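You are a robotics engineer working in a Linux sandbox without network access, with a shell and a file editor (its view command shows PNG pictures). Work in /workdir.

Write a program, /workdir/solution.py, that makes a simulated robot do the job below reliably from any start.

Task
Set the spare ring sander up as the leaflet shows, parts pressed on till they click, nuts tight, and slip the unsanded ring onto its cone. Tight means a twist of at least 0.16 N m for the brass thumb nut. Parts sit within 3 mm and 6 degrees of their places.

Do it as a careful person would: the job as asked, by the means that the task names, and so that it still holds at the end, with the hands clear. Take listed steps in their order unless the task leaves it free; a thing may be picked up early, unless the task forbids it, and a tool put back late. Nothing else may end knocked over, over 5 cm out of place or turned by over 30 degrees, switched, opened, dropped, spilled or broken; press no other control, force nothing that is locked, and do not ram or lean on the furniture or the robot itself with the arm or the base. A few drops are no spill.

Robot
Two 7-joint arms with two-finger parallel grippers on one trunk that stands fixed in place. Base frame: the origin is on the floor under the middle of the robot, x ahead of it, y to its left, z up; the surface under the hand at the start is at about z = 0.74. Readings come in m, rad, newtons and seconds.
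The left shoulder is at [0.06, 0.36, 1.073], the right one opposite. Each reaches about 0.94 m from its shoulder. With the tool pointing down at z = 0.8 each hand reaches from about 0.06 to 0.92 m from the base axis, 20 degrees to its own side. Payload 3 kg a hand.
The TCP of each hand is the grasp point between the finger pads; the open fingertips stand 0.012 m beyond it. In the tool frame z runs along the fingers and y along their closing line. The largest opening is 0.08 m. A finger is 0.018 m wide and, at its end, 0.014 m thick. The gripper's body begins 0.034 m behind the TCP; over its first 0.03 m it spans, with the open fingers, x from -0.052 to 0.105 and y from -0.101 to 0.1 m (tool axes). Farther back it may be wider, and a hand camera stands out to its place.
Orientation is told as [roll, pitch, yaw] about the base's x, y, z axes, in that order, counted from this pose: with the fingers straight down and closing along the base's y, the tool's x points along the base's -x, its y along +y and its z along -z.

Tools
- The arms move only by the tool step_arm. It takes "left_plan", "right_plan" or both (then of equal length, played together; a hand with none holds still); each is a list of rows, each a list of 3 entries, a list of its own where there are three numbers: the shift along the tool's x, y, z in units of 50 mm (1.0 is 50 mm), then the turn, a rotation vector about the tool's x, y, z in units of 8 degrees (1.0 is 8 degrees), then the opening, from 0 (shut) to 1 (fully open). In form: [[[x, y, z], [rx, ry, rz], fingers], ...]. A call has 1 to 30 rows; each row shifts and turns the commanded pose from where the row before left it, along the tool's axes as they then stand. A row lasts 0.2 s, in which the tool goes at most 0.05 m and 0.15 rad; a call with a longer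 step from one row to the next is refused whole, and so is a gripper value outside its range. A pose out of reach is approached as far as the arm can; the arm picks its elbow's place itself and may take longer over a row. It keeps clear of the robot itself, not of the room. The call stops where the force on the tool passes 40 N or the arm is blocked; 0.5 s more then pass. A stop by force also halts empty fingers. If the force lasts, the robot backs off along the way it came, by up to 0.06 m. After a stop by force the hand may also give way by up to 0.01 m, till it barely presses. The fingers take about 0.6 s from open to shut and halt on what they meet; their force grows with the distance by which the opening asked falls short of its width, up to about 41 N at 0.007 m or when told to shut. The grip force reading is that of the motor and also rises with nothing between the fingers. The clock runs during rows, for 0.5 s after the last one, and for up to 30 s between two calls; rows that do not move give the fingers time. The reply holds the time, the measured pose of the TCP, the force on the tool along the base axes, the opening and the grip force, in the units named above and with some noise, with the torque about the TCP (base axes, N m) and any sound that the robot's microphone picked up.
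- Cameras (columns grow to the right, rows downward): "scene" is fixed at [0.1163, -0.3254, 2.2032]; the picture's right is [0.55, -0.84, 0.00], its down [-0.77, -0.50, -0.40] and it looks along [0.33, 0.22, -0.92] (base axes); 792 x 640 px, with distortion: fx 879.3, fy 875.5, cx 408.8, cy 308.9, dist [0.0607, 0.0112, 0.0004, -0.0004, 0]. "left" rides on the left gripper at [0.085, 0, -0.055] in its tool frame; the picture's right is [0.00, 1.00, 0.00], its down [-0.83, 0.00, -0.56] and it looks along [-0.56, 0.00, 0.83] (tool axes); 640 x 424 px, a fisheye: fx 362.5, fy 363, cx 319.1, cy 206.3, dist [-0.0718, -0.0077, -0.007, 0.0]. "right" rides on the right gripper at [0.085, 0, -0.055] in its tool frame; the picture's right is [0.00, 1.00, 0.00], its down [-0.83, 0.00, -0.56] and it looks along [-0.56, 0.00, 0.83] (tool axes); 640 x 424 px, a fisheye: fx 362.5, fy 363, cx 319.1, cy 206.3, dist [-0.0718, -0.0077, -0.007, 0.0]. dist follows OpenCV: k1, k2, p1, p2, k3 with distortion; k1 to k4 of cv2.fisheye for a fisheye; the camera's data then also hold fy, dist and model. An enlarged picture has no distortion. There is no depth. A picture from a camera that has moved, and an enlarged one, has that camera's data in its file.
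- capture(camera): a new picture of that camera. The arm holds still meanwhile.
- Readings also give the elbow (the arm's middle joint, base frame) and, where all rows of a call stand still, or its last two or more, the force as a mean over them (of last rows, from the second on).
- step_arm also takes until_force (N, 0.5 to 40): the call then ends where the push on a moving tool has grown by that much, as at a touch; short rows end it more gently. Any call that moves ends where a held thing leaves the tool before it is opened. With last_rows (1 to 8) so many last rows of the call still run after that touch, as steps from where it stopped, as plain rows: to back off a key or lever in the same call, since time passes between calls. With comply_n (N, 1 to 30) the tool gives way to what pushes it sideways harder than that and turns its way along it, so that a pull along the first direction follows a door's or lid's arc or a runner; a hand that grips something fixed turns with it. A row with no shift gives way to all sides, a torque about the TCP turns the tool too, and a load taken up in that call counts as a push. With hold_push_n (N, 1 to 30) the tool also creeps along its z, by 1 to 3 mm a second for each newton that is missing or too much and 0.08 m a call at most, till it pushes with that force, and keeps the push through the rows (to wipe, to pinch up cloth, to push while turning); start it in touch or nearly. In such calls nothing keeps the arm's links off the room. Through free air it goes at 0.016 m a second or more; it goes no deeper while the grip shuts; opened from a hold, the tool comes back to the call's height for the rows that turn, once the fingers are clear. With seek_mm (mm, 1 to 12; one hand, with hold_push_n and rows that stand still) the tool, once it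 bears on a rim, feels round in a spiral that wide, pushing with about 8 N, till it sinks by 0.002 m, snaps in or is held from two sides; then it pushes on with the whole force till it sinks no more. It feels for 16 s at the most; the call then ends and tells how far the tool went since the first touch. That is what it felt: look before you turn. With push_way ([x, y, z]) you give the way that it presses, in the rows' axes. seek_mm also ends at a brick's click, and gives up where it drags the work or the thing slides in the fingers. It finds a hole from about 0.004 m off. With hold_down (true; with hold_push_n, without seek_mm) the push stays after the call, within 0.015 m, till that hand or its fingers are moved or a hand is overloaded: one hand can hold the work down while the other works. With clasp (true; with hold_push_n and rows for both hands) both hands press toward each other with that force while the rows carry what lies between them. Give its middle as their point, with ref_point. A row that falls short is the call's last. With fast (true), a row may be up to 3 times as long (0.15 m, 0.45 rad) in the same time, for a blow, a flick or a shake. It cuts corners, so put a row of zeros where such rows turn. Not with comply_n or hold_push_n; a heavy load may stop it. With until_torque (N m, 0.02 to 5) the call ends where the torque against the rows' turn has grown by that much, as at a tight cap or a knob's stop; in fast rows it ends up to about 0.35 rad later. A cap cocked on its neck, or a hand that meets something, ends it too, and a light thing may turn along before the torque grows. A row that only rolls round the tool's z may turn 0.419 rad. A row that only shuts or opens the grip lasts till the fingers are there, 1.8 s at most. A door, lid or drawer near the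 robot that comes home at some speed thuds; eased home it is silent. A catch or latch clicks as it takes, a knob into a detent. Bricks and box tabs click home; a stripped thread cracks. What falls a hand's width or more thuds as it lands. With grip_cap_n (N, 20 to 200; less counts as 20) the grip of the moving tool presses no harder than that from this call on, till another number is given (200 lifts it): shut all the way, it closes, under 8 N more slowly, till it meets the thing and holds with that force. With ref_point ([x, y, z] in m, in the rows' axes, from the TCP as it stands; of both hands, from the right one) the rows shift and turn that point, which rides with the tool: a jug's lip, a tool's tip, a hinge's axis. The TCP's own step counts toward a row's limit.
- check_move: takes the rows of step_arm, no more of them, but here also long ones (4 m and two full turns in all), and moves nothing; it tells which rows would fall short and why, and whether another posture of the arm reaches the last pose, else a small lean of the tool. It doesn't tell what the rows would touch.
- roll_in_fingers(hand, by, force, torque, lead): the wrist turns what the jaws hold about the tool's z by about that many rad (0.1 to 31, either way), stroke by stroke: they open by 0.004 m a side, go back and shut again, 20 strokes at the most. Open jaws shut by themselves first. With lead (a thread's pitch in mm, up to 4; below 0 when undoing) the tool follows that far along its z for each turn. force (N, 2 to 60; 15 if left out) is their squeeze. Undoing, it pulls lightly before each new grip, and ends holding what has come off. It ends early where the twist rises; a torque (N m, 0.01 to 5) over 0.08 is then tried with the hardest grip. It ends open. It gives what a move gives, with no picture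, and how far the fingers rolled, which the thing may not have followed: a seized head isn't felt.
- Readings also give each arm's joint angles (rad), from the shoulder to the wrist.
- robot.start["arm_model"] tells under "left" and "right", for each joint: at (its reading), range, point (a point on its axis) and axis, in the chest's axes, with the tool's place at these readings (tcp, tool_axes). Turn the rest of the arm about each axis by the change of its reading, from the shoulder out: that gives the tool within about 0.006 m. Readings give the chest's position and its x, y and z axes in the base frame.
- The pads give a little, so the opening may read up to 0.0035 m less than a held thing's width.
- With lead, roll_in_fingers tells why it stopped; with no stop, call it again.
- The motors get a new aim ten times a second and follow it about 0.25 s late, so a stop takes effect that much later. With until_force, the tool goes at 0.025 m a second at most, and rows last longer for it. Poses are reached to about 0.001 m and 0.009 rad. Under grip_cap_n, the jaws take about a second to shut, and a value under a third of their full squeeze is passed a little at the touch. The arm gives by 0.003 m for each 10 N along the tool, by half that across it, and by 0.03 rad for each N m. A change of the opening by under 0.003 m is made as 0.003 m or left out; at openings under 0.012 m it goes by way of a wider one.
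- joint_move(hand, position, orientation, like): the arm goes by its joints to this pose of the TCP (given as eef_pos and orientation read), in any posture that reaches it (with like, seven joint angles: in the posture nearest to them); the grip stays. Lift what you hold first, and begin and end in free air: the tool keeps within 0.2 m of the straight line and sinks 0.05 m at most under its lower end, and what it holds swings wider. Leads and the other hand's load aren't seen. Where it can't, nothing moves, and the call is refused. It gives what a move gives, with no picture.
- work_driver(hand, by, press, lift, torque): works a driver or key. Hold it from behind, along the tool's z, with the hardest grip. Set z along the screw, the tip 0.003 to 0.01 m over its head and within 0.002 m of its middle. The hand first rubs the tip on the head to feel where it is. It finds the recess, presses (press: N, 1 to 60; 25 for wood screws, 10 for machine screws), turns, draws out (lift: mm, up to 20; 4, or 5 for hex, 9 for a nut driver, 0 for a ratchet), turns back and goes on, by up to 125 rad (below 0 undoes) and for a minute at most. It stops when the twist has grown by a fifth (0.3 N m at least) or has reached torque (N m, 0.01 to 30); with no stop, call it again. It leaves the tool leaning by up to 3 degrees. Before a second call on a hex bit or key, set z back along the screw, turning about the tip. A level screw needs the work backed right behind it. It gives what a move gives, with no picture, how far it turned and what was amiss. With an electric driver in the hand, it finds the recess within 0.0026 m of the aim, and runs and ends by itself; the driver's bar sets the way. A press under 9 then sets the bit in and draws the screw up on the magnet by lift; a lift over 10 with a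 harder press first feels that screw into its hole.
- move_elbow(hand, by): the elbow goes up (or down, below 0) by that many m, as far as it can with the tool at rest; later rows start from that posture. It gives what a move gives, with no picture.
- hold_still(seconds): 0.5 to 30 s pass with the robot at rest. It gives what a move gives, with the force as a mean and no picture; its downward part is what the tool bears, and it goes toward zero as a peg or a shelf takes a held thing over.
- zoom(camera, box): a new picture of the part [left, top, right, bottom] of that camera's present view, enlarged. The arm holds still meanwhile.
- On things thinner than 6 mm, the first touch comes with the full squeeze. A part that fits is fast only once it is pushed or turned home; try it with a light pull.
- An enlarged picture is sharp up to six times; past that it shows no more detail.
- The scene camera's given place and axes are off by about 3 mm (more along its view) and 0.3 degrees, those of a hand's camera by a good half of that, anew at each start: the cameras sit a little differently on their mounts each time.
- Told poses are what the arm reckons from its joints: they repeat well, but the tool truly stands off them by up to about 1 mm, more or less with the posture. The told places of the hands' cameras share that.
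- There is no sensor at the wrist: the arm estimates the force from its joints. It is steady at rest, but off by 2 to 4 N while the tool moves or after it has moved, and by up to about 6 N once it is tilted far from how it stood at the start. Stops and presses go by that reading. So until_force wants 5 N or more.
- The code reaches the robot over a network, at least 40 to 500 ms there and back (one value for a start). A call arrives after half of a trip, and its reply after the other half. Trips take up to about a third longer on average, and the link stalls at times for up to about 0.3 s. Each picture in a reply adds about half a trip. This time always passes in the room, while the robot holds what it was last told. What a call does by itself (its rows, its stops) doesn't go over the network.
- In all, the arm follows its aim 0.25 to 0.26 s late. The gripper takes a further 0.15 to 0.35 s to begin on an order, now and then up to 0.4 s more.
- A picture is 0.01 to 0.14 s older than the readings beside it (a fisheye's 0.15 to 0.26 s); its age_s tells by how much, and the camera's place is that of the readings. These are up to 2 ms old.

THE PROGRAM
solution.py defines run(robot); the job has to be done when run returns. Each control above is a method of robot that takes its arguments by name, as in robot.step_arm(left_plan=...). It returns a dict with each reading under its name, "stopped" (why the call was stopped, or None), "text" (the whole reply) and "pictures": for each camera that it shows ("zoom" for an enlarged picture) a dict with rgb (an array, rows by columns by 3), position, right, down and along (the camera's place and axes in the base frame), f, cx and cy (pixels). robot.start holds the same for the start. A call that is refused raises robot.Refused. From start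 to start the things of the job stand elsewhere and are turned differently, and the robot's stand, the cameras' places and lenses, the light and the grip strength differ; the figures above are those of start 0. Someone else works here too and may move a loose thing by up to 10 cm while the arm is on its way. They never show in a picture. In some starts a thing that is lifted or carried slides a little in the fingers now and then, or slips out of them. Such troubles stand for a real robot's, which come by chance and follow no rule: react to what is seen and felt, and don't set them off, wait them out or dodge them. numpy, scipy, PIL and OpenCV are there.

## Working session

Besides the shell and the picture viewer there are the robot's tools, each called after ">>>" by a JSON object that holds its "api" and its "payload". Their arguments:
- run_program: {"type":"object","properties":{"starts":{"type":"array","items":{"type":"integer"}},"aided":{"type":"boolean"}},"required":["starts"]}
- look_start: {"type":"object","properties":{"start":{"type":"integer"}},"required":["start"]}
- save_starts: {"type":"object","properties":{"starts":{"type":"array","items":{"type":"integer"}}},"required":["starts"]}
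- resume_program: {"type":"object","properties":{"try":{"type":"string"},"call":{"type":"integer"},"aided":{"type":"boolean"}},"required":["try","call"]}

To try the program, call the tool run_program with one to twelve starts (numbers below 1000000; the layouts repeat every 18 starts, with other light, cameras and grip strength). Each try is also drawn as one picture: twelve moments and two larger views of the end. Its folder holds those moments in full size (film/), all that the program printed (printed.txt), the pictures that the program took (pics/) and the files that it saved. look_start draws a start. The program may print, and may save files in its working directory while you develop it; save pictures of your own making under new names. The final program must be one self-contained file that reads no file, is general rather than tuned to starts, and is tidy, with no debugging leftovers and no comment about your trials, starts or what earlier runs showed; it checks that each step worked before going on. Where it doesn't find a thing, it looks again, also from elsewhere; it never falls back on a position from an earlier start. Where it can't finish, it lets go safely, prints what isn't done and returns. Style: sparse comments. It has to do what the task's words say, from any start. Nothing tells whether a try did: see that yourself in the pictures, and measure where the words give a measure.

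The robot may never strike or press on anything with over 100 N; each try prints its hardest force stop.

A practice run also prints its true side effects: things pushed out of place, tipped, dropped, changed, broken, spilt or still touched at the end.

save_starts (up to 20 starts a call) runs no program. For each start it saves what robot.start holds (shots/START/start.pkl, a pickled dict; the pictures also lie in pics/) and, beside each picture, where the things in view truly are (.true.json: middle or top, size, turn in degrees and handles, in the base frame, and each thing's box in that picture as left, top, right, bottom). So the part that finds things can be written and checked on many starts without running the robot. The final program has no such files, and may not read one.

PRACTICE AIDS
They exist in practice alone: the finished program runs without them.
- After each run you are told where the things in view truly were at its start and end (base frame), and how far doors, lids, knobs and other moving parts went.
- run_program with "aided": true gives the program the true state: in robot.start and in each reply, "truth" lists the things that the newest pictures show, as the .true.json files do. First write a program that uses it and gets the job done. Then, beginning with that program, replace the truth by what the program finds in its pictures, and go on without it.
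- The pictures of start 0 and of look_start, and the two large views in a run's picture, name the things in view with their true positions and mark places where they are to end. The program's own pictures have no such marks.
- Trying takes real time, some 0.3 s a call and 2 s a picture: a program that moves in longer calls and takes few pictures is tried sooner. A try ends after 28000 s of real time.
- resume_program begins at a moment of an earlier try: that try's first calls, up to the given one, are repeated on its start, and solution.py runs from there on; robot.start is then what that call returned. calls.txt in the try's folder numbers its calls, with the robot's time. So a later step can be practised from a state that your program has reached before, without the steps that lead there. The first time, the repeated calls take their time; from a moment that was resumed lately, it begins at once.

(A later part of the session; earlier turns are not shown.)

>>> {"api": "run_program", "payload": {"starts": [30,31,32,33,34,35,36,37,38,39,40,41], "aided": false}}

```text
start 30: the program ran to its end; ended at 1248 s after 450 calls; force stops 0; side effects: none; picture: runs/016_start30/film.png
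truly, at the start (base frame, m): blue dust pan middle [0.75, -0.517, 0.758], turned 129.0 degrees; unsanded ring middle [0.612, -0.38, 0.759], turned 90.0 degrees; steel flange middle [0.612, 0.12, 0.765], turned -90.0 degrees; emery drum middle [0.612, 0.305, 0.774], turned -90.0 degrees; hard felt wheel middle [0.612, 0.18, 0.772], turned -90.0 degrees; steel flange middle [0.612, 0.245, 0.765], turned -90.0 degrees; capacitor cover middle [0.73, 0.256, 0.761], turned -89.0 degrees; steel taper middle [0.612, -0.077, 0.76], turned -118.0 degrees; sandpaper cone middle [0.612, -0.23, 0.761], turned 90.0 degrees; brass clamp ring middle [0.612, -0.325, 0.762], turned -180.0 degrees; black locking collar middle [0.612, 0.055, 0.761], turned 0.0 degrees; black capacitor middle [0.7, 0.349, 0.753], turned -14.0 degrees; brass thumb nut middle [0.805, 0.193, 0.748], turned 32.0 degrees; brass thumb nut middle [0.525, 0.346, 0.748], turned -123.0 degrees
truly, at the end (base frame, m): blue dust pan middle [0.787, -0.196, 0.758], turned -90.0 degrees; unsanded ring middle [0.787, -0.176, 0.827], turned 62.0 degrees; steel flange middle [0.787, 0.16, 0.828], turned 0.0 degrees; emery drum middle [0.787, 0.131, 0.828], turned 180.0 degrees; hard felt wheel middle [0.787, 0.148, 0.828], turned -180.0 degrees; steel flange middle [0.787, 0.116, 0.828], turned 0.0 degrees; capacitor cover middle [0.787, -0.001, 0.923], turned -88.0 degrees; steel taper middle [0.787, -0.166, 0.828], turned 177.0 degrees; sandpaper cone middle [0.787, -0.189, 0.828], turned 178.0 degrees; brass clamp ring middle [0.787, -0.156, 0.828], turned 15.0 degrees; black locking collar middle [0.787, 0.174, 0.828], turned 0.0 degrees; brass thumb nut middle [0.787, -0.037, 0.952], turned 118.0 degrees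; brass thumb nut middle [0.787, 0.037, 0.952], turned -34.0 degrees
The sander is set up and the ring is on its cone.

start 31: the program ran to its end; ended at 1147 s after 414 calls; force stops 0; side effects: none; picture: runs/016_start31/film.png
truly, at the start (base frame, m): blue dust pan middle [0.727, -0.54, 0.758], turned -100.0 degrees; unsanded ring middle [0.562, -0.43, 0.759], turned 90.0 degrees; steel flange middle [0.562, 0.07, 0.765], turned -90.0 degrees; emery drum middle [0.562, 0.255, 0.774], turned -90.0 degrees; hard felt wheel middle [0.562, 0.13, 0.772], turned -90.0 degrees; steel flange middle [0.562, 0.195, 0.765], turned -90.0 degrees; capacitor cover middle [0.848, 0.163, 0.761], turned 14.0 degrees; steel taper middle [0.562, -0.127, 0.76], turned -118.0 degrees; sandpaper cone middle [0.562, -0.28, 0.761], turned 90.0 degrees; brass clamp ring middle [0.562, -0.375, 0.762], turned -180.0 degrees; black locking collar middle [0.562, 0.005, 0.761], turned 0.0 degrees; black capacitor middle [0.822, 0.244, 0.753], turned 38.0 degrees; brass thumb nut middle [0.841, 0.328, 0.748], turned 74.0 degrees; brass thumb nut middle [0.707, 0.076, 0.748], turned -70.0 degrees; leaflet middle [0.935, -0.364, 0.873], turned -87.0 degrees
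truly, at the end (base frame, m): blue dust pan middle [0.738, -0.246, 0.758], turned -90.0 degrees; unsanded ring middle [0.737, -0.226, 0.828], turned 161.0 degrees; steel flange middle [0.737, 0.11, 0.828], turned 0.0 degrees; emery drum middle [0.737, 0.081, 0.828], turned 0.0 degrees; hard felt wheel middle [0.737, 0.098, 0.828], turned 0.0 degrees; steel flange middle [0.737, 0.066, 0.827], turned -180.0 degrees; capacitor cover middle [0.737, -0.05, 0.923], turned -90.0 degrees; steel taper middle [0.737, -0.216, 0.828], turned 178.0 degrees; sandpaper cone middle [0.737, -0.239, 0.828], turned 175.0 degrees; brass clamp ring middle [0.737, -0.206, 0.828], turned 171.0 degrees; black locking collar middle [0.737, 0.124, 0.828], turned -180.0 degrees; black capacitor middle [0.737, -0.05, 0.918], turned 90.0 degrees; brass thumb nut middle [0.737, -0.087, 0.952], turned -44.0 degrees; brass thumb nut middle [0.737, -0.013, 0.952], turned 78.0 degrees; large plain band middle [0.552, 0.524, 0.745], turned -50.0 degrees; medium plain band middle [0.554, 0.593, 0.745], turned -46.0 degrees
capacitor: it slipped out of the fingers
The sander is set up and the ring is on its cone.

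start 32: the program ran to its end; ended at 1823 s after 605 calls; force stops 0; side effects: none; picture: runs/016_start32/film.png
truly, at the start (base frame, m): blue dust pan middle [0.659, -0.505, 0.758], turned 65.0 degrees; unsanded ring middle [0.562, -0.38, 0.759], turned 90.0 degrees; steel flange middle [0.562, 0.12, 0.765], turned -90.0 degrees; emery drum middle [0.562, 0.305, 0.774], turned -90.0 degrees; hard felt wheel middle [0.562, 0.18, 0.772], turned -90.0 degrees; steel flange middle [0.562, 0.245, 0.765], turned -90.0 degrees; capacitor cover middle [0.905, 0.148, 0.761], turned 108.0 degrees; steel taper middle [0.562, -0.077, 0.76], turned -118.0 degrees; sandpaper cone middle [0.562, -0.23, 0.761], turned 90.0 degrees; brass clamp ring middle [0.562, -0.325, 0.762], turned -180.0 degrees; black locking collar middle [0.562, 0.055, 0.761], turned 0.0 degrees; black capacitor middle [0.751, 0.341, 0.753], turned -118.0 degrees; brass thumb nut middle [0.781, 0.214, 0.748], turned -68.0 degrees; brass thumb nut middle [0.381, 0.192, 0.748], turned 71.0 degrees
truly, at the end (base frame, m): blue dust pan middle [0.737, -0.196, 0.758], turned 90.0 degrees; unsanded ring middle [0.737, -0.176, 0.828], turned 176.0 degrees; steel flange middle [0.737, 0.16, 0.828], turned 180.0 degrees; emery drum middle [0.737, 0.131, 0.828], turned -180.0 degrees; hard felt wheel middle [0.737, 0.148, 0.828], turned -180.0 degrees; steel flange middle [0.737, 0.116, 0.828], turned -180.0 degrees; capacitor cover middle [0.736, 0.001, 0.923], turned 90.0 degrees; steel taper middle [0.737, -0.166, 0.828], turned 180.0 degrees; sandpaper cone middle [0.737, -0.189, 0.828], turned 0.0 degrees; brass clamp ring middle [0.737, -0.156, 0.828], turned 15.0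 degrees; black locking collar middle [0.737, 0.174, 0.828], turned 0.0 degrees; black capacitor middle [0.737, 0.0, 0.919], turned 90.0 degrees; brass thumb nut middle [0.737, 0.037, 0.952], turned -109.0 degrees; brass thumb nut middle [0.737, -0.037, 0.952], turned -95.0 degrees; large plain band middle [0.552, 0.574, 0.745], turned -50.0 degrees; medium plain band middle [0.554, 0.643, 0.745], turned -46.0 degrees
sandpaper cone: it is not where it was
The sander is set up and the ring is on its cone.

start 33: the program ran to its end; ended at 1155 s after 411 calls; force stops 0; side effects: none; picture: runs/016_start33/film.png
truly, at the start (base frame, m): blue dust pan middle [0.734, -0.508, 0.758], turned -80.0 degrees; unsanded ring middle [0.562, -0.38, 0.759], turned 90.0 degrees; steel flange middle [0.562, 0.12, 0.765], turned -90.0 degrees; emery drum middle [0.562, 0.305, 0.774], turned -90.0 degrees; hard felt wheel middle [0.562, 0.18, 0.772], turned -90.0 degrees; steel flange middle [0.562, 0.245, 0.765], turned -90.0 degrees; capacitor cover middle [0.754, 0.335, 0.761], turned -68.0 degrees; steel taper middle [0.562, -0.077, 0.76], turned -118.0 degrees; sandpaper cone middle [0.562, -0.23, 0.761], turned 90.0 degrees; brass clamp ring middle [0.562, -0.325, 0.762], turned -180.0 degrees; black locking collar middle [0.562, 0.055, 0.761], turned 0.0 degrees; black capacitor middle [0.508, 0.436, 0.753], turned -15.0 degrees; brass thumb nut middle [0.787, 0.201, 0.748], turned -81.0 degrees; brass thumb nut middle [0.843, 0.118, 0.748], turned 133.0 degrees
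truly, at the end (base frame, m): blue dust pan middle [0.737, -0.195, 0.758], turned -90.0 degrees; unsanded ring middle [0.737, -0.176, 0.828], turned -52.0 degrees; steel flange middle [0.737, 0.16, 0.828], turned 0.0 degrees; emery drum middle [0.737, 0.131, 0.828], turned 0.0 degrees; hard felt wheel middle [0.737, 0.148, 0.828], turned 0.0 degrees; steel flange middle [0.737, 0.116, 0.828], turned 180.0 degrees; capacitor cover middle [0.737, 0.001, 0.923], turned -90.0 degrees; steel taper middle [0.737, -0.166, 0.828], turned 0.0 degrees; sandpaper cone middle [0.737, -0.189, 0.828], turned 180.0 degrees; brass clamp ring middle [0.737, -0.156, 0.828], turned 174.0 degrees; black locking collar middle [0.737, 0.174, 0.828], turned 0.0 degrees; brass thumb nut middle [0.737, -0.037, 0.952], turned -127.0 degrees; brass thumb nut middle [0.737, 0.037, 0.952], turned -103.0 degrees; large plain band middle [0.552, 0.574, 0.745], turned -50.0 degrees; medium plain band middle [0.554, 0.643, 0.745], turned -46.0 degrees
The sander is set up and the ring is on its cone.

start 34: the program ran to its end; ended at 1480 s after 493 calls; force stops 0; side effects: none; picture: runs/016_start34/film.png
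truly, at the start (base frame, m): blue dust pan middle [0.711, -0.455, 0.758], turned 137.0 degrees; unsanded ring middle [0.562, -0.43, 0.759], turned 90.0 degrees; steel flange middle [0.562, 0.07, 0.765], turned -90.0 degrees; emery drum middle [0.562, 0.255, 0.774], turned -90.0 degrees; hard felt wheel middle [0.562, 0.13, 0.772], turned -90.0 degrees; steel flange middle [0.562, 0.195, 0.765], turned -90.0 degrees; capacitor cover middle [0.867, 0.352, 0.761], turned 45.0 degrees; steel taper middle [0.562, -0.127, 0.76], turned -118.0 degrees; sandpaper cone middle [0.562, -0.28, 0.761], turned 90.0 degrees; brass clamp ring middle [0.562, -0.375, 0.762], turned -180.0 degrees; black locking collar middle [0.562, 0.005, 0.761], turned 0.0 degrees; black capacitor middle [0.499, 0.364, 0.753], turned 119.0 degrees; brass thumb nut middle [0.635, 0.055, 0.748], turned 124.0 degrees; brass thumb nut middle [0.613, 0.406, 0.748], turned 163.0 degrees
truly, at the end (base frame, m): blue dust pan middle [0.738, -0.245, 0.758], turned 90.0 degrees; unsanded ring middle [0.737, -0.226, 0.828], turned -179.0 degrees; steel flange middle [0.737, 0.11, 0.828], turned -180.0 degrees; emery drum middle [0.737, 0.081, 0.828], turned -179.0 degrees; hard felt wheel middle [0.737, 0.098, 0.828], turned -179.0 degrees; steel flange middle [0.737, 0.066, 0.828], turned -180.0 degrees; capacitor cover middle [0.737, -0.05, 0.923], turned -90.0 degrees; steel taper middle [0.737, -0.216, 0.828], turned 18.0 degrees; sandpaper cone middle [0.737, -0.239, 0.828], turned 10.0 degrees; brass clamp ring middle [0.737, -0.206, 0.828], turned 176.0 degrees; black locking collar middle [0.737, 0.124, 0.828], turned 0.0 degrees; brass thumb nut middle [0.737, -0.087, 0.952], turned 91.0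 degrees; brass thumb nut middle [0.737, -0.013, 0.952], turned 90.0 degrees; large plain band middle [0.552, 0.524, 0.745], turned -50.0 degrees; medium plain band middle [0.554, 0.593, 0.745], turned -46.0 degrees; largest beaded band middle [0.554, 0.666, 0.747], turned -111.0 degrees
clamp ring: the hand cannot get at it
The sander is set up and the ring is on its cone.

start 35: the program ran to its end; ended at 1442 s after 418 calls; force stops 0; side effects: none; picture: runs/016_start35/film.png
truly, at the start (base frame, m): blue dust pan middle [0.696, -0.404, 0.758], turned -92.0 degrees; unsanded ring middle [0.562, -0.43, 0.759], turned 90.0 degrees; steel flange middle [0.562, 0.07, 0.765], turned -90.0 degrees; emery drum middle [0.562, 0.255, 0.774], turned -90.0 degrees; hard felt wheel middle [0.562, 0.13, 0.772], turned -90.0 degrees; steel flange middle [0.562, 0.195, 0.765], turned -90.0 degrees; capacitor cover middle [0.717, 0.289, 0.761], turned -156.0 degrees; steel taper middle [0.562, -0.127, 0.76], turned -118.0 degrees; sandpaper cone middle [0.562, -0.28, 0.761], turned 90.0 degrees; brass clamp ring middle [0.562, -0.375, 0.762], turned -180.0 degrees; black locking collar middle [0.562, 0.005, 0.761], turned 0.0 degrees; black capacitor middle [0.432, 0.169, 0.753], turned -113.0 degrees; brass thumb nut middle [0.487, 0.107, 0.748], turned 178.0 degrees; brass thumb nut middle [0.804, 0.103, 0.748], turned 124.0 degrees
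truly, at the end (base frame, m): blue dust pan middle [0.737, -0.245, 0.758], turned -90.0 degrees; unsanded ring middle [0.737, -0.226, 0.828], turned 177.0 degrees; steel flange middle [0.737, 0.11, 0.828], turned 0.0 degrees; emery drum middle [0.737, 0.081, 0.828], turned 0.0 degrees; hard felt wheel middle [0.737, 0.098, 0.828], turned 0.0 degrees; capacitor cover middle [0.738, -0.049, 0.923], turned -90.0 degrees; steel taper middle [0.737, -0.216, 0.828], turned 172.0 degrees; sandpaper cone middle [0.737, -0.239, 0.828], turned 176.0 degrees; brass clamp ring middle [0.737, -0.206, 0.828], turned 6.0 degrees; black locking collar middle [0.737, 0.124, 0.828], turned 0.0 degrees; brass thumb nut middle [0.737, -0.087, 0.952], turned -63.0 degrees; brass thumb nut middle [0.737, -0.013, 0.952], turned -80.0 degrees; large plain band middle [0.552, 0.524, 0.745], turned -50.0 degrees; medium plain band middle [0.554, 0.593, 0.745], turned -46.0 degrees; largest beaded band middle [0.554, 0.666, 0.747], turned -111.0 degrees
thumb nut: it slipped out of the fingers
dust pan: it is not where it was
The sander is set up and the ring is on its cone.

start 36: the program ran to its end; ended at 1311 s after 418 calls; force stops 0; side effects: none; picture: runs/016_start36/film.png
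truly, at the start (base frame, m): blue dust pan middle [0.694, -0.441, 0.758], turned -9.0 degrees; unsanded ring middle [0.562, -0.33, 0.759], turned 90.0 degrees; steel flange middle [0.562, 0.17, 0.765], turned -90.0 degrees; emery drum middle [0.562, 0.355, 0.774], turned -90.0 degrees; hard felt wheel middle [0.562, 0.23, 0.772], turned -90.0 degrees; steel flange middle [0.562, 0.295, 0.765], turned -90.0 degrees; capacitor cover middle [0.793, 0.224, 0.761], turned 61.0 degrees; steel taper middle [0.562, -0.027, 0.76], turned -118.0 degrees; sandpaper cone middle [0.562, -0.18, 0.761], turned 90.0 degrees; brass clamp ring middle [0.562, -0.275, 0.762], turned -180.0 degrees; black locking collar middle [0.562, 0.105, 0.761], turned 0.0 degrees; black capacitor middle [0.82, 0.389, 0.753], turned -22.0 degrees; brass thumb nut middle [0.723, 0.422, 0.748], turned 116.0 degrees; brass thumb nut middle [0.367, 0.169, 0.748], turned 14.0 degrees
truly, at the end (base frame, m): blue dust pan middle [0.738, -0.146, 0.758], turned 90.0 degrees; unsanded ring middle [0.562, -0.33, 0.759], turned 90.0 degrees; steel flange middle [0.737, 0.21, 0.828], turned -180.0 degrees; emery drum middle [0.737, 0.181, 0.828], turned -180.0 degrees; hard felt wheel middle [0.737, 0.198, 0.828], turned -180.0 degrees; steel flange middle [0.737, 0.166, 0.828], turned -180.0 degrees; capacitor cover middle [0.736, 0.05, 0.923], turned 90.0 degrees; steel taper middle [0.737, -0.116, 0.828], turned 1.0 degrees; sandpaper cone middle [0.737, -0.139, 0.828], turned 177.0 degrees; brass clamp ring middle [0.737, -0.108, 0.828], turned 168.0 degrees; black locking collar middle [0.737, 0.224, 0.828], turned -180.0 degrees; black capacitor middle [0.737, 0.051, 0.919], turned 90.0 degrees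; brass thumb nut middle [0.737, 0.087, 0.952], turned 114.0 degrees; brass thumb nut middle [0.737, 0.013, 0.952], turned -130.0 degrees; large plain band middle [0.552, 0.624, 0.745], turned -50.0 degrees
clamp ring: the hand cannot get at it
clamp ring: the hand cannot get at it
clamp ring: the hand cannot get at it
clamp ring: the hand cannot get at it
clamp ring: the hand cannot get at it
clamp ring: the hand cannot get at it
clamp ring: the hand cannot get at it
clamp ring: the hand cannot get at it
clamp ring: the hand cannot get at it
clamp ring: the hand cannot get at it
clamp ring: the hand cannot get at it
clamp ring: the hand cannot get at it
clamp ring: the hand cannot get at it
clamp ring: the hand cannot get at it
clamp ring: the hand cannot get at it
clamp ring: the hand cannot get at it
clamp ring: the hand cannot get at it
clamp ring: the hand cannot get at it
clamp ring: the hand cannot get at it
clamp ring: the hand cannot get at it
Stopped: the clamp ring could not be fitted
Not done: clamp ring, unsanded ring

start 37: the program ran to its end; ended at 1385 s after 413 calls; force stops 0; side effects: none; picture: runs/016_start37/film.png
truly, at the start (base frame, m): blue dust pan middle [0.734, -0.635, 0.758], turned 124.0 degrees; unsanded ring middle [0.562, -0.63, 0.759], turned 90.0 degrees; steel flange middle [0.562, -0.13, 0.765], turned -90.0 degrees; emery drum middle [0.562, 0.055, 0.774], turned -90.0 degrees; hard felt wheel middle [0.562, -0.07, 0.772], turned -90.0 degrees; steel flange middle [0.562, -0.005, 0.765], turned -90.0 degrees; capacitor cover middle [0.83, -0.084, 0.761], turned 24.0 degrees; steel taper middle [0.562, -0.327, 0.76], turned -118.0 degrees; sandpaper cone middle [0.562, -0.48, 0.761], turned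 90.0 degrees; brass clamp ring middle [0.562, -0.575, 0.762], turned -180.0 degrees; black locking collar middle [0.562, -0.195, 0.761], turned 0.0 degrees; black capacitor middle [0.867, 0.204, 0.753], turned 113.0 degrees; brass thumb nut middle [0.847, 0.033, 0.748], turned 73.0 degrees; brass thumb nut middle [0.414, -0.279, 0.748], turned 17.0 degrees
truly, at the end (base frame, m): blue dust pan middle [0.737, -0.445, 0.758], turned 90.0 degrees; unsanded ring middle [0.737, -0.426, 0.828], turned -23.0 degrees; steel flange middle [0.737, -0.09, 0.828], turned -180.0 degrees; emery drum middle [0.737, -0.119, 0.827], turned -180.0 degrees; hard felt wheel middle [0.737, -0.102, 0.828], turned -180.0 degrees; steel flange middle [0.737, -0.134, 0.827], turned -180.0 degrees; capacitor cover middle [0.736, -0.249, 0.923], turned -90.0 degrees; steel taper middle [0.737, -0.416, 0.828], turned 73.0 degrees; sandpaper cone middle [0.737, -0.439, 0.828], turned 3.0 degrees; brass clamp ring middle [0.737, -0.406, 0.828], turned 50.0 degrees; black locking collar middle [0.737, -0.076, 0.828], turned -180.0 degrees; black capacitor middle [0.737, -0.25, 0.918], turned 90.0 degrees; brass thumb nut middle [0.737, -0.213, 0.952], turned 30.0 degrees; brass thumb nut middle [0.737, -0.287, 0.952], turned -57.0 degrees; largest beaded band middle [0.554, 0.466, 0.747], turned -111.0 degrees
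The sander is set up and the ring is on its cone.

start 38: the program ran to its end; ended at 1612 s after 542 calls; force stops 1, the hardest at 48 N; side effects: none; picture: runs/016_start38/film.png
truly, at the start (base frame, m): blue dust pan middle [0.77, -0.367, 0.758], turned 77.0 degrees; unsanded ring middle [0.612, -0.28, 0.759], turned 90.0 degrees; steel flange middle [0.612, 0.22, 0.765], turned -90.0 degrees; emery drum middle [0.612, 0.405, 0.774], turned -90.0 degrees; hard felt wheel middle [0.612, 0.28, 0.772], turned -90.0 degrees; steel flange middle [0.612, 0.345, 0.765], turned -90.0 degrees; capacitor cover middle [0.457, 0.301, 0.761], turned 73.0 degrees; steel taper middle [0.612, 0.023, 0.76], turned -118.0 degrees; sandpaper cone middle [0.612, -0.13, 0.761], turned 90.0 degrees; brass clamp ring middle [0.612, -0.225, 0.762], turned -180.0 degrees; black locking collar middle [0.612, 0.155, 0.761], turned 0.0 degrees; black capacitor middle [0.879, 0.148, 0.753], turned -4.0 degrees; brass thumb nut middle [0.722, 0.213, 0.748], turned -177.0 degrees; brass thumb nut middle [0.648, 0.494, 0.748], turned 1.0 degrees
truly, at the end (base frame, m): blue dust pan middle [0.788, -0.095, 0.758], turned 90.0 degrees; unsanded ring middle [0.787, -0.075, 0.828], turned 54.0 degrees; steel flange middle [0.787, 0.26, 0.828], turned -180.0 degrees; emery drum middle [0.787, 0.231, 0.828], turned 0.0 degrees; hard felt wheel middle [0.787, 0.248, 0.828], turned -180.0 degrees; steel flange middle [0.787, 0.216, 0.828], turned -180.0 degrees; capacitor cover middle [0.788, 0.101, 0.923], turned 90.0 degrees; steel taper middle [0.787, -0.066, 0.828], turned 180.0 degrees; sandpaper cone middle [0.787, -0.089, 0.828], turned 178.0 degrees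; brass clamp ring middle [0.787, -0.056, 0.828], turned 14.0 degrees; black locking collar middle [0.787, 0.274, 0.828], turned -180.0 degrees; black capacitor middle [0.787, 0.101, 0.918], turned 90.0 degrees; brass thumb nut middle [0.787, 0.063, 0.952], turned 108.0 degrees; brass thumb nut middle [0.787, 0.137, 0.952], turned -3.0 degrees
capacitor: the left arm was stopped: stopped in row 9 (left hand): the force on the tool passed its limit at 48 N (the readings are from after the stop); the commanded pose is now the measured one
The sander is set up and the ring is on its cone.

start 39: the program ran to its end; ended at 1459 s after 449 calls; force stops 1, the hardest at 40 N; side effects: none; picture: runs/016_start39/film.png
truly, at the start (base frame, m): blue dust pan middle [0.746, -0.48, 0.758], turned -98.0 degrees; unsanded ring middle [0.612, -0.43, 0.759], turned 90.0 degrees; steel flange middle [0.612, 0.07, 0.765], turned -90.0 degrees; emery drum middle [0.612, 0.255, 0.774], turned -90.0 degrees; hard felt wheel middle [0.612, 0.13, 0.772], turned -90.0 degrees; steel flange middle [0.612, 0.195, 0.765], turned -90.0 degrees; capacitor cover middle [0.638, 0.371, 0.761], turned 38.0 degrees; steel taper middle [0.612, -0.127, 0.76], turned -118.0 degrees; sandpaper cone middle [0.612, -0.28, 0.761], turned 90.0 degrees; brass clamp ring middle [0.612, -0.375, 0.762], turned -180.0 degrees; black locking collar middle [0.612, 0.005, 0.761], turned 0.0 degrees; black capacitor middle [0.695, 0.138, 0.753], turned -176.0 degrees; brass thumb nut middle [0.917, 0.166, 0.748], turned 8.0 degrees; brass thumb nut middle [0.485, 0.186, 0.748], turned 68.0 degrees
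truly, at the end (base frame, m): blue dust pan middle [0.746, -0.48, 0.758], turned -98.0 degrees; unsanded ring middle [0.612, -0.43, 0.759], turned 90.0 degrees; capacitor cover middle [0.769, 0.012, 0.918], turned 122.0 degrees; steel taper middle [0.445, -0.331, 0.748], turned 48.0 degrees; sandpaper cone middle [0.612, -0.28, 0.761], turned 90.0 degrees; brass clamp ring middle [0.612, -0.375, 0.762], turned -180.0 degrees; black locking collar middle [0.612, 0.005, 0.761], turned 0.0 degrees; black capacitor middle [0.789, -0.05, 0.92], turned 90.0 degrees; brass thumb nut middle [0.485, 0.186, 0.748], turned 68.0 degrees
capacitor cover: it is not on its seat
capacitor cover: the capacitor cover was not found
capacitor cover: the left arm was stopped: stopped in row 29 (left hand): the force on the tool passed its limit at 40 N (the readings are from after the stop); the commanded pose is now the measured one
capacitor cover: the capacitor cover was not found
capacitor cover: the capacitor cover was not found
capacitor cover: the hand cannot get at it
capacitor cover: the hand cannot get at it
capacitor cover: the hand cannot get at it
capacitor cover: the hand cannot get at it
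capacitor cover: the hand cannot get at it
capacitor cover: the hand cannot get at it
capacitor cover: the hand cannot get at it
capacitor cover: the hand cannot get at it
capacitor cover: the hand cannot get at it
capacitor cover: the hand cannot get at it
capacitor cover: the hand cannot get at it
capacitor cover: the hand cannot get at it
capacitor cover: the hand cannot get at it
capacitor cover: the hand cannot get at it
Stopped: the capacitor cover could not be fitted
Not done: capacitor cover, thumb nut, thumb nut, flange, emery drum, felt wheel, flange, locking collar, dust pan, steel taper, sandpaper cone, clamp ring, unsanded ring

start 40: the program ran to its end; ended at 1667 s after 521 calls; force stops 0; side effects: none; picture: runs/016_start40/film.png
truly, at the start (base frame, m): blue dust pan middle [0.757, -0.391, 0.758], turned -5.0 degrees; unsanded ring middle [0.612, -0.43, 0.759], turned 90.0 degrees; steel flange middle [0.612, 0.07, 0.765], turned -90.0 degrees; emery drum middle [0.612, 0.255, 0.774], turned -90.0 degrees; hard felt wheel middle [0.612, 0.13, 0.772], turned -90.0 degrees; steel flange middle [0.612, 0.195, 0.765], turned -90.0 degrees; capacitor cover middle [0.811, 0.309, 0.761], turned -33.0 degrees; steel taper middle [0.612, -0.127, 0.76], turned -118.0 degrees; sandpaper cone middle [0.612, -0.28, 0.761], turned 90.0 degrees; brass clamp ring middle [0.612, -0.375, 0.762], turned -180.0 degrees; black locking collar middle [0.612, 0.005, 0.761], turned 0.0 degrees; black capacitor middle [0.6, 0.387, 0.753], turned 138.0 degrees; brass thumb nut middle [0.907, 0.151, 0.748], turned 106.0 degrees; brass thumb nut middle [0.767, 0.174, 0.748], turned 157.0 degrees
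truly, at the end (base frame, m): blue dust pan middle [0.788, -0.246, 0.758], turned -90.0 degrees; unsanded ring middle [0.787, -0.226, 0.827], turned 54.0 degrees; emery drum middle [0.787, 0.081, 0.828], turned 0.0 degrees; hard felt wheel middle [0.787, 0.098, 0.828], turned -180.0 degrees; steel flange middle [0.787, 0.066, 0.828], turned 0.0 degrees; capacitor cover middle [0.788, -0.051, 0.923], turned 90.0 degrees; steel taper middle [0.787, -0.216, 0.828], turned 0.0 degrees; sandpaper cone middle [0.787, -0.239, 0.828], turned 177.0 degrees; brass clamp ring middle [0.787, -0.206, 0.828], turned 7.0 degrees; black locking collar middle [0.787, 0.124, 0.828], turned -180.0 degrees; brass thumb nut middle [0.787, -0.013, 0.952], turned 138.0 degrees; brass thumb nut middle [0.787, -0.087, 0.952], turned 160.0 degrees
capacitor: it is not where it was
dust pan: it does not go on
The sander is set up and the ring is on its cone.

start 41: the program ran to its end; ended at 1197 s after 388 calls; force stops 0; side effects: none; picture: runs/016_start41/film.png
truly, at the start (base frame, m): blue dust pan middle [0.625, -0.517, 0.758], turned -54.0 degrees; unsanded ring middle [0.562, -0.38, 0.759], turned 90.0 degrees; steel flange middle [0.562, 0.12, 0.765], turned -90.0 degrees; emery drum middle [0.562, 0.305, 0.774], turned -90.0 degrees; hard felt wheel middle [0.562, 0.18, 0.772], turned -90.0 degrees; steel flange middle [0.562, 0.245, 0.765], turned -90.0 degrees; capacitor cover middle [0.79, 0.275, 0.761], turned 60.0 degrees; steel taper middle [0.562, -0.077, 0.76], turned -118.0 degrees; sandpaper cone middle [0.562, -0.23, 0.761], turned 90.0 degrees; brass clamp ring middle [0.562, -0.325, 0.762], turned -180.0 degrees; black locking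 collar middle [0.562, 0.055, 0.761], turned 0.0 degrees; black capacitor middle [0.773, 0.436, 0.753], turned -154.0 degrees; brass thumb nut middle [0.634, 0.275, 0.748], turned 13.0 degrees; brass thumb nut middle [0.693, 0.329, 0.748], turned 163.0 degrees
truly, at the end (base frame, m): blue dust pan middle [0.737, -0.196, 0.758], turned 90.0 degrees; unsanded ring middle [0.737, -0.176, 0.828], turned 1.0 degrees; steel flange middle [0.737, 0.16, 0.828], turned 180.0 degrees; emery drum middle [0.737, 0.131, 0.828], turned 180.0 degrees; hard felt wheel middle [0.737, 0.148, 0.828], turned 180.0 degrees; capacitor cover middle [0.736, 0.001, 0.923], turned 90.0 degrees; steel taper middle [0.737, -0.166, 0.828], turned 176.0 degrees; sandpaper cone middle [0.737, -0.189, 0.828], turned 162.0 degrees; brass clamp ring middle [0.737, -0.156, 0.828], turned 60.0 degrees; black locking collar middle [0.737, 0.174, 0.828], turned 180.0 degrees; brass thumb nut middle [0.737, -0.037, 0.952], turned -160.0 degrees; brass thumb nut middle [0.737, 0.037, 0.952], turned 158.0 degrees; large plain band middle [0.552, 0.574, 0.745], turned -50.0 degrees; medium plain band middle [0.554, 0.643, 0.745], turned -46.0 degrees
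capacitor cover: it is not where it was
The sander is set up and the ring is on its cone.
```

```bash
cd /workdir/runs; awk '/== carry sandpaper cone/{f=1} f' 016_start36/log.txt | cut -c1-200 | head -60; echo; awk '/== carry clamp ring/{f=1} f' 016_start34/log.txt | cut -c1-200 | head -50
```

```text
1194 == carry sandpaper cone right 90/5 > 90/5 True 0.52
1197 fit sandpaper cone [348] share 0.80 moved [1.92 -0.08 0.04] [0.00 0.00 -0.12 0.00 -0.00 0.00] at [563.0 -179.6 761.2] 0.07
1200 approach left 0.10 side [0.15 0.16 -0.00] of 10 F [-0.80 0.50 -0.70] False
1203 gripped 26.2 for 27.0
1207 fit sandpaper cone [355] share 0.86 moved [-0.71 -0.28 0.76] [0.10 0.30 0.24 -0.00 -0.00 0.00] at [738.6 -251.4 827.1] 69.5
1212 approach left -0.05 side [0.61 0.00 0.09] of 8 F [-0.40 0.40 -0.80] False
1222 approach left 1.67 side [0.08 0.00 -0.07] of 10 F [-2.30 -4.20 0.20] False
1222 fit sandpaper cone [360] share 0.83 moved [0.18 -0.25 -0.14] [0.14 0.16 0.10 0.00 0.00 -0.00] at [738.3 -139.5 827.9] 69.9
1222 in 0.48 clicks 0
1226 fit sandpaper cone [363] share 0.82 moved [-0.29 0.38 1.05] [-0.16 -0.51 -0.00 -0.00 -0.00 -0.00] at [737.7 -140.6 827.8] 69.6
1226 proud 1.63 fast False
1226 == press right 90/0
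1232 approach left 4.31 side [0.37 0.00 0.23] of 6 F [-0.50 -2.00 -0.30] True
1234 approach left 3.91 side [0.10 0.00 0.00] of 6 F [-1.80 -6.90 -0.90] False
1236 push 7 F [-1.80 -6.50 0.70] went [0.40 0.50 -0.10] aim [-0.69 6.60 0.07]
1238 push 11 F [0.30 -9.20 0.20] went [0.20 0.80 -0.10] aim [-1.10 8.50 0.27]
1240 HEARD [heard: snap]
1240 push 15 F [0.50 -11.6 1.40] went [-0.20 1.90 0.40] aim [-0.91 10.00 -0.13]
1243 fit sandpaper cone [373] share 0.67 moved [0.19 -0.02 -1.60] [0.09 -0.01 -0.00 0.00 0.00 -0.00] at [737.7 -139.0 827.9] 69.7
1243 proud 0.03 fast True
1243 == carry clamp ring right 90/10 > 90/10 True 0.81
1250 fit clamp ring [375] share 0.88 moved [1.16 -0.22 0.25] [0.00 0.00 -0.12 0.01 0.01 0.00] at [562.6 -274.7 762.4] 0.07
1254 approach left -0.23 side [0.00 -0.14 -0.00] of 10 F [-1.50 0.40 0.10] False
1257 gripped 27.7 for 28.6
1261 fit clamp ring [382] share 0.93 moved [0.77 -0.06 -0.18] [0.03 0.30 0.07 0.00 0.00 -0.00] at [738.7 -212.7 827.7] 69.5
1266 approach left -0.31 side [0.46 0.00 -0.05] of 8 F [0.80 0.10 0.00] False
1274 approach left 2.98 side [-0.22 -0.00 1.00] of 10 F [-3.20 -7.20 2.70] False
1274 fit clamp ring [387] share 0.92 moved [0.07 -0.41 -0.12] [0.25 -0.38 -0.08 -0.00 0.00 0.00] at [738.1 -108.4 828.6] 69.7
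1274 in 2.04 clicks 0
1277 push 7 F [0.00 -4.50 0.60] went [0.00 0.10 -0.10] aim [-0.45 5.91 -0.74]
1279 push 11 F [0.80 -8.70 -0.60] went [-0.10 0.20 0.00] aim [-0.87 8.63 -0.31]
1281 push 15 F [0.60 -13.3 -0.10] went [-0.10 0.30 -0.10] aim [-1.19 11.3 -0.27]
1282 push 19 F [0.50 -15.2 0.40] went [-0.10 1.10 -0.20] aim [-1.51 12.9 0.01]
1284 push 23 F [1.50 -16.3 -0.90] went [0.00 4.00 -0.30] aim [-2.04 13.5 0.64]
1286 push 23 F [1.90 -16.4 -1.30] went [-0.10 6.40 -1.10] aim [-2.26 13.8 1.58]
1291 fit clamp ring [397] share 0.93 moved [0.04 0.37 5.40] [-0.23 -0.02 -0.00 0.00 0.01 0.00] at [737.5 -108.0 827.8] 69.5
1291 proud 1.47 fast False
1291 TROUBLE clamp ring the hand cannot get at it
1291 fit clamp ring [398] share 0.92 moved [0.26 -0.04 0.00] [0.00 -0.01 0.00 0.00 0.01 0.00] at [737.6 -108.0 828.0] 69.5
1291 proud 1.47 fast False
1291 TROUBLE clamp ring the hand cannot get at it
1291 fit clamp ring [399] share 0.92 moved [0.19 0.02 0.22] [-0.01 -0.04 0.00 0.00 0.00 0.00] at [737.5 -108.2 828.2] 69.5
1291 proud 1.69 fast False
1291 TROUBLE clamp ring the hand cannot get at it
1291 fit clamp ring [400] share 0.92 moved [0.17 -0.01 -0.01] [0.01 -0.05 0.00 0.00 0.00 0.00] at [737.6 -108.2 828.4] 69.4
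1291 proud 1.68 fast False
1291 TROUBLE clamp ring the hand cannot get at it
1291 fit clamp ring [401] share 0.92 moved [0.13 -0.00 0.08] [-0.00 -0.02 0.00 0.00 0.00 0.00] at [737.6 -108.2 828.5] 69.4
1291 proud 1.76 fast False
1291 TROUBLE clamp ring the hand cannot get at it
1291 fit clamp ring [402] share 0.92 moved [0.11 -0.00 0.14] [-0.01 0.00 0.00 0.00 0.00 0.00] at [737.6 -108.4 828.6] 69.4
1291 proud 1.89 fast False
1291 TROUBLE clamp ring the hand cannot get at it
1291 fit clamp ring [403] share 0.92 moved [0.09 -0.01 -0.03] [0.01 -0.03 0.00 0.00 0.00 0.00] at [737.6 -108.4 828.7] 69.4
1291 proud 1.87 fast False
1291 TROUBLE clamp ring the hand cannot get at it
1291 fit clamp ring [404] share 0.93 moved [0.06 0.02 0.13] [0.00 -0.01 0.00 0.00 0.00 -0.00] at [737.5 -108.5 828.8] 69.4
1291 proud 1.99 fast False
1291 TROUBLE clamp ring the hand cannot get at it
1291 fit clamp ring [405] share 0.92 moved [0.06 -0.01 -0.06] [0.01 -0.02 0.00 0.00 0.00 0.00] at [737.6 -108.4 828.9] 69.4

1351 == carry clamp ring right 90/15 > 90/15 True 0.95
1359 fit clamp ring [432] share 0.89 moved [0.46 -1.40 0.16] [0.00 0.00 0.06 0.00 0.01 -0.00] at [562.3 -375.8 762.4] 0.04
1362 approach left 0.57 side [0.64 -0.07 0.00] of 10 F [0.10 -0.90 2.90] False
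1364 gripped 27.5 for 28.6
1368 fit clamp ring [439] share 0.93 moved [0.37 -0.01 0.72] [0.01 -0.26 0.01 -0.00 0.00 -0.00] at [737.7 -313.8 827.1] 69.3
1372 approach left 0.53 side [0.11 -0.00 0.53] of 8 F [1.00 -2.00 1.20] False
1381 approach left 3.64 side [0.31 0.00 0.71] of 10 F [0.00 -8.20 2.90] False
1381 fit clamp ring [444] share 0.94 moved [0.10 0.21 0.29] [-0.15 -0.22 -0.08 -0.00 0.00 -0.00] at [737.1 -208.8 827.9] 69.0
1381 in 1.75 clicks 0
1383 push 7 F [-0.30 -4.30 -1.00] went [0.00 0.10 0.00] aim [-0.70 6.74 -0.51]
1384 push 11 F [0.60 -9.20 1.00] went [-0.20 0.20 0.00] aim [-1.01 9.66 -0.82]
1386 push 15 F [-0.20 -13.8 0.20] went [-0.10 0.40 0.00] aim [-1.12 12.1 -0.20]
1388 push 19 F [0.80 -15.6 -0.20] went [-0.30 1.50 -0.30] aim [-1.13 13.5 0.26]
1390 push 23 F [1.30 -16.3 -1.70] went [-0.20 5.00 -0.50] aim [-1.24 13.3 0.79]
1392 push 23 F [0.70 -14.4 -1.20] went [0.10 8.60 -0.30] aim [-1.64 12.6 0.41]
1396 fit clamp ring [454] share 0.41 moved [-0.30 0.52 0.14] [0.40 0.27 -0.00 -0.00 -0.00 -0.01] at [736.9 -200.7 827.8] 69.3
1403 fit clamp ring [456] share 0.66 moved [-0.30 0.29 -0.83] [0.52 0.42 0.00 -0.00 0.00 -0.02] at [737.1 -199.7 827.9] 69.4
1403 proud -7.26 fast False
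1403 TROUBLE clamp ring the hand cannot get at it
1403 fit clamp ring [457] share 0.66 moved [-0.37 0.07 0.02] [-0.04 0.04 0.00 -0.00 -0.00 -0.01] at [737.0 -199.8 827.5] 69.4
1403 proud -7.24 fast False
1403 == press right 90/-0/15
1412 approach left 12.7 side [0.12 -0.00 -0.03] of 6 F [1.00 -2.90 -0.20] True
1414 approach left 12.8 side [0.20 -0.00 0.10] of 6 F [1.00 -2.40 -0.50] True
1416 push 7 F [0.40 -6.30 0.80] went [-0.30 0.20 0.00] aim [-0.24 3.00 0.02]
1417 push 11 F [-0.10 -8.50 1.10] went [-0.10 0.20 -0.10] aim [-0.35 5.10 0.55]
1419 push 15 F [0.00 -14.2 0.10] went [-0.10 0.30 0.10] aim [-0.53 8.00 1.03]
1420 push 19 F [0.20 -17.6 0.40] went [-0.20 0.40 0.10] aim [-0.56 10.1 1.10]
1422 push 23 F [0.50 -21.0 0.50] went [-0.30 0.50 0.10] aim [-0.51 12.5 1.29]
1424 HEARD [heard: snap]
1424 push 27 F [-1.30 -24.7 0.00] went [-0.10 1.40 0.60] aim [-0.69 14.3 1.11]
1428 fit clamp ring [470] share 0.47 moved [-0.02 -0.14 3.57] [0.14 -0.25 0.01 -0.00 0.01 0.00] at [737.2 -203.3 827.5] 69.4
1435 fit clamp ring [472] share 0.51 moved [-0.16 -0.03 0.14] [0.00 -0.01 0.01 -0.00 -0.00 0.00] at [737.0 -199.9 827.3] 69.4
1439 fit clamp ring [474] share 0.48 moved [0.05 -0.04 -2.72] [-0.57 0.06 -0.00 0.00 0.00 -0.00] at [737.0 -197.0 827.5] 69.0
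1439 proud -7.10 fast True
1439 == carry unsanded ring right 90/0 > 90/0 True 1.98
1451 fit unsanded ring [476] share 0.89 moved [0.14 -1.47 -0.04] [0.00 0.00 0.06 0.00 0.00 -0.00] at [561.9 -430.8 759.2] 0.04
1454 approach left 0.09 side [0.17 0.44 -0.00] of 10 F [0.50 -0.80 2.10] False
1456 gripped 21.4 for 22.3
1460 fit unsanded ring [483] share 0.93 moved [0.18 0.08 0.41] [-0.06 0.15 -0.09 -0.00 -0.00 -0.00] at [737.1 -314.7 826.6] 69.4
1464 approach left 0.31 side [-0.30 -0.00 -0.14] of 8 F [1.40 -1.80 0.90] False
1472 approach left 1.20 side [0.32 0.00 0.56] of 10 F [-1.10 -4.50 2.80] False
1472 fit unsanded ring [488] share 0.96 moved [0.09 0.38 0.40] [-0.27 -0.05 0.13 -0.00 -0.00 0.00] at [737.0 -226.5 827.6] 69.0
1472 in -0.39 clicks 0
1475 fit unsanded ring [491] share 0.95 moved [-0.05 0.19 0.09] [0.27 0.09 -0.00 -0.00 -0.00 -0.00] at [737.2 -226.7 828.1] 69.2
1475 proud -0.31 fast False
```

```bash
cd /workdir/runs; awk '/== carry capacitor/{f=1} f' 016_start39/log.txt | grep -v "fit " | cut -c1-200 | head -70; grep -n "fit capacitor" 016_start39/log.txt | sed -n 1,60p | cut -c1-170 | awk -F: '$1<125' | tail -22
```

```text
120 == carry capacitor left -86/-30 > 60/50 False 1.93
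140 approach left 0.22 side [-0.03 0.22 0.00] of 10 F [0.50 1.30 -1.00] False
143 gripped 39.7 for 40.0
155 approach left 0.20 side [-0.21 -0.31 -0.00] of 6 F [-0.40 2.40 1.00] False
158 == carry capacitor left 150/-30 > -90/-30 True 1.99
178 == carry capacitor left -37/30 > 90/30 True 1.99
208 approach left 0.03 side [0.11 -0.50 -0.00] of 10 F [0.10 -1.20 1.20] False
212 gripped 25.9 for 26.0
227 approach left 3.72 side [-0.53 0.45 -0.00] of 8 F [-2.30 1.20 3.40] False
227 in 4.88 clicks 0
230 push 7 F [4.80 -0.70 2.00] went [1.40 0.10 -0.90] aim [-1.19 -0.44 -6.00]
232 push 11 F [0.00 -0.80 9.30] went [1.40 0.10 -0.90] aim [-1.22 -0.03 -9.91]
234 push 15 F [6.90 -0.20 10.5] went [1.20 0.30 -1.00] aim [-2.15 -0.46 -12.4]
236 push 19 F [-3.60 0.20 19.6] went [1.10 0.50 -1.10] aim [-1.37 0.04 -16.0]
238 push 23 F [-4.50 0.70 20.6] went [1.00 0.70 -1.30] aim [-2.99 -0.70 -17.5]
240 push 23 F [11.1 0.20 16.5] went [0.80 1.00 -1.50] aim [-4.61 -1.59 -18.6]
242 push 23 F [3.00 -0.20 22.7] went [0.80 1.20 -1.70] aim [-2.42 -0.82 -20.9]
248 proud 3.82 fast False
248 == press right -0/0
254 off [1.76 1.33 0.93] 0.39
263 approach left 6.98 side [-0.03 -0.60 0.00] of 6 F [-2.20 -0.20 -2.90] True
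265 approach left 6.88 side [-0.20 0.60 -0.00] of 6 F [-2.00 -0.10 -3.40] True
267 push 7 F [-0.50 -0.50 4.00] went [0.20 -0.20 0.00] aim [-0.30 -0.50 -3.20]
269 push 11 F [1.20 -1.40 9.10] went [0.20 -0.80 -1.10] aim [-0.80 -0.10 -5.40]
271 push 15 F [-0.30 -2.00 11.9] went [0.20 -0.80 -1.30] aim [-0.70 -0.40 -7.90]
273 push 19 F [-0.20 -1.10 16.0] went [-0.30 -1.10 -2.10] aim [-0.50 -0.60 -10.4]
275 push 23 F [-1.20 -2.00 19.1] went [-0.20 -1.10 -2.90] aim [-0.60 -0.50 -12.9]
277 HEARD [heard: snap]
277 push 27 F [-0.40 -1.50 20.0] went [-0.20 -1.00 -5.80] aim [-0.90 -0.80 -13.7]
281 proud 0.71 fast True
281 == carry capacitor cover left -142/-30 > -90/-30 True 1.32
298 approach left 0.40 side [-0.15 0.38 -0.00] of 10 F [-2.00 -0.80 2.40] False
301 gripped 47.0 for 46.8
308 off [-20.6 61.9 60.5] 7.97
310 off [-19.8 59.3 67.3] 6.65
328 approach left 52.2 side [11.4 19.8 -12.4] of 8 F [0.90 -0.40 -2.00] False
338 STOPPED stopped in row 3 (left hand): it sank and bears again, or is held from two sides; the commanded pose is now the measured one
338 felt 7.55 [0.95 53.1 7.55]
340 approach left 8.55 side [0.30 0.30 0.00] of 10 F [0.70 1.40 -0.60] True
342 approach left 8.25 side [0.20 0.20 0.00] of 10 F [1.10 2.00 -0.80] True
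359 felt 2.95 [-0.95 52.9 2.95]
361 approach left 4.45 side [-0.50 -0.40 0.00] of 10 F [0.50 1.90 0.50] True
362 approach left 4.25 side [0.50 0.30 0.00] of 10 F [0.90 3.40 7.40] False
370 off [-0.16 39.0 6.64] 21.5
380 approach left 58.3 side [4.37 6.12 -15.2] of 8 F [1.00 0.90 -1.80] False
389 STOPPED stopped in row 3 (left hand): it sank and bears again, or is held from two sides; the commanded pose is now the measured one
389 felt 2.44 [1.02 58.6 2.44]
390 approach left 3.54 side [0.40 0.60 0.00] of 10 F [0.80 1.40 4.80] False
390 in 2.38 clicks 0
398 off [16.2 16.4 0.03] 44.0
400 off [15.1 16.7 -0.01] 43.2
400 TROUBLE capacitor cover it is not on its seat
400 == find capacitor cover
413 off [-11.0 7.02 -6.12] 7.30
413 identify [788.4 5.60 930.1] share 0.28 [774.3 -9.55 762.0] up [-0.00 -0.00 -1.00]
422 off [69.2 11.6 -47.0] 37.5
424 off [-75.6 -5.62 -45.9] 72.2
427 off [-49.5 176.6 -93.9] 103.5
430 off [75.1 328.2 -13.1] 126.3
435 off [91.2 47.7 -3.19] 6.49
456 identify [936.8 470.9 773.6] share 0.43 [910.9 501.7 789.9] up [0.96 -0.01 0.28]
479 off [51.1 185.6 4.41] 9.41
503 off [-0.10 -0.20 -1.62] 0.35
507 off [-0.83 0.26 -1.46] 0.28
512 identify [672.8 470.9 773.6] share 0.27 [648.1 480.2 770.9] up [-1.00 0.01 0.08]
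522 off [8.80 51.7 -2.66] 2.77
528 identify [630.8 140.9 773.6] share 0.40 [628.7 129.1 764.2] up [-1.00 -0.00 -0.00]
551 off [-1.09 2.22 3.28] 0.44
560 identify [1044.8 -120.1 773.6] share 0.19 [1062.4 -91.2 768.4] up [-0.98 -0.00 0.22]
560 TROUBLE capacitor cover the capacitor cover was not found
31:84 fit capacitor cover [36 38] share 0.50 moved [-0.98 -0.27 -13.0] [-0.52 -1.90 -2.46 -0.00 0.00 0.00] at [635.2 373.7 751.2] 97.8
32:84 fit capacitor cover [36 38] share 0.39 moved [1.67 1.15 -6.72] [0.08 -0.10 -2.18 0.00 0.00 -0.00] at [637.9 372.4 755.1] 0.19
33:84 fit capacitor cover [36 38] share 0.69 moved [1.59 1.07 -1.26] [0.06 0.23 -2.23 0.00 0.00 0.00] at [637.8 372.4 760.5] -52.2
34:84 fit capacitor cover [36 38] share 0.39 moved [1.67 1.15 -6.72] [0.07 -0.11 7.81 0.00 0.00 -0.00] at [637.9 372.4 755.1] -0.10
35:84 fit capacitor cover [36 38] share 0.47 moved [3.05 8.14 -12.9] [-0.92 -1.48 7.53 -0.00 0.00 0.00] at [639.2 376.7 751.3] 97.5
36:84 fit capacitor cover [36 38] share 0.37 moved [-1.37 3.71 -3.20] [2.02 1.43 7.82 0.00 0.00 0.01] at [634.8 372.3 761.0] -41.3
37:84 fit capacitor cover [36 38] share 0.63 moved [-0.05 -0.01 -0.59] [0.00 0.00 -0.00 -0.00 -0.00 -0.00] at [637.7 372.3 761.2] -52.2
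60:136 fit capacitor [49] share 0.95 moved [0.03 -0.76 -0.96] [0.00 0.00 0.05 -0.00 -0.01 -0.01] at [693.5 137.7 752.4] 72.3
63:150 fit capacitor [56] share 0.96 moved [-0.62 0.38 2.45] [0.20 1.08 0.09 -0.01 -0.00 -0.00] at [716.1 210.0 817.0] -119.8
67:178 fit capacitor [66] share 0.93 moved [3.16 2.35 -0.92] [0.00 0.00 -7.12 -0.01 -0.01 -0.00] at [720.1 213.1 755.9] -127.3
70:204 fit capacitor [73] share 0.79 moved [-0.47 0.71 -0.27] [0.00 0.00 -0.19 -0.00 -0.01 -0.00] at [719.6 213.8 755.6] -127.5
73:222 fit capacitor [81] share 0.95 moved [-0.73 0.73 0.86] [0.61 0.21 -0.04 -0.00 -0.00 0.00] at [784.2 -50.9 938.3] 0.09
75:227 fit capacitor [84] share 0.96 moved [0.34 0.71 -0.30] [0.04 -0.11 -0.00 -0.00 0.00 0.00] at [784.2 -50.8 923.8] -0.46
84:248 fit capacitor [95] share 0.95 moved [-0.49 -0.59 0.63] [-1.46 -0.33 0.03 0.00 0.00 0.00] at [785.8 -49.8 922.1] 0.04
97:281 fit capacitor [109] share 0.88 moved [0.61 0.35 -3.10] [0.92 0.21 -0.66 0.00 -0.01 -0.00] at [786.5 -49.6 919.0] -0.62
100:294 fit capacitor cover [112] share 0.75 moved [-0.12 -1.54 0.03] [0.00 0.00 -0.01 0.00 -0.00 -0.00] at [637.6 370.8 761.2] -52.2
104:308 fit capacitor cover [119] share 0.79 moved [0.22 -0.25 -0.03] [-0.66 0.40 -0.71 0.01 -0.00 -0.01] at [764.0 11.9 1050.4] 173.1
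114:362 fit capacitor cover [131] share 0.28 moved [2.03 -0.00 -0.83] [0.31 -2.54 -0.09 0.00 0.00 0.00] at [785.3 2.25 926.5] -177.9
115:362 fit capacitor cover [131] share 0.57 moved [-2.60 -0.40 -1.38] [0.01 -17.7 -0.27 0.00 -0.00 -0.00] at [784.9 -1.35 932.2] -173.2
116:368 fit capacitor cover [133] share 0.69 moved [-0.09 -0.68 0.50] [0.43 0.41 0.43 0.00 0.00 -0.00] at [784.2 -2.36 992.2] -174.0
122:390 fit capacitor cover [139] share 0.73 moved [-1.31 -0.60 0.11] [-0.11 -7.19 0.45 0.00 -0.00 -0.00] at [788.1 5.10 929.8] -170.2
124:395 fit capacitor cover [142] share 0.30 moved [-0.70 -0.21 -4.54] [0.01 -0.23 -1.24 -0.00 -0.00 -0.00] at [789.3 3.81 926.0] -171.5
```

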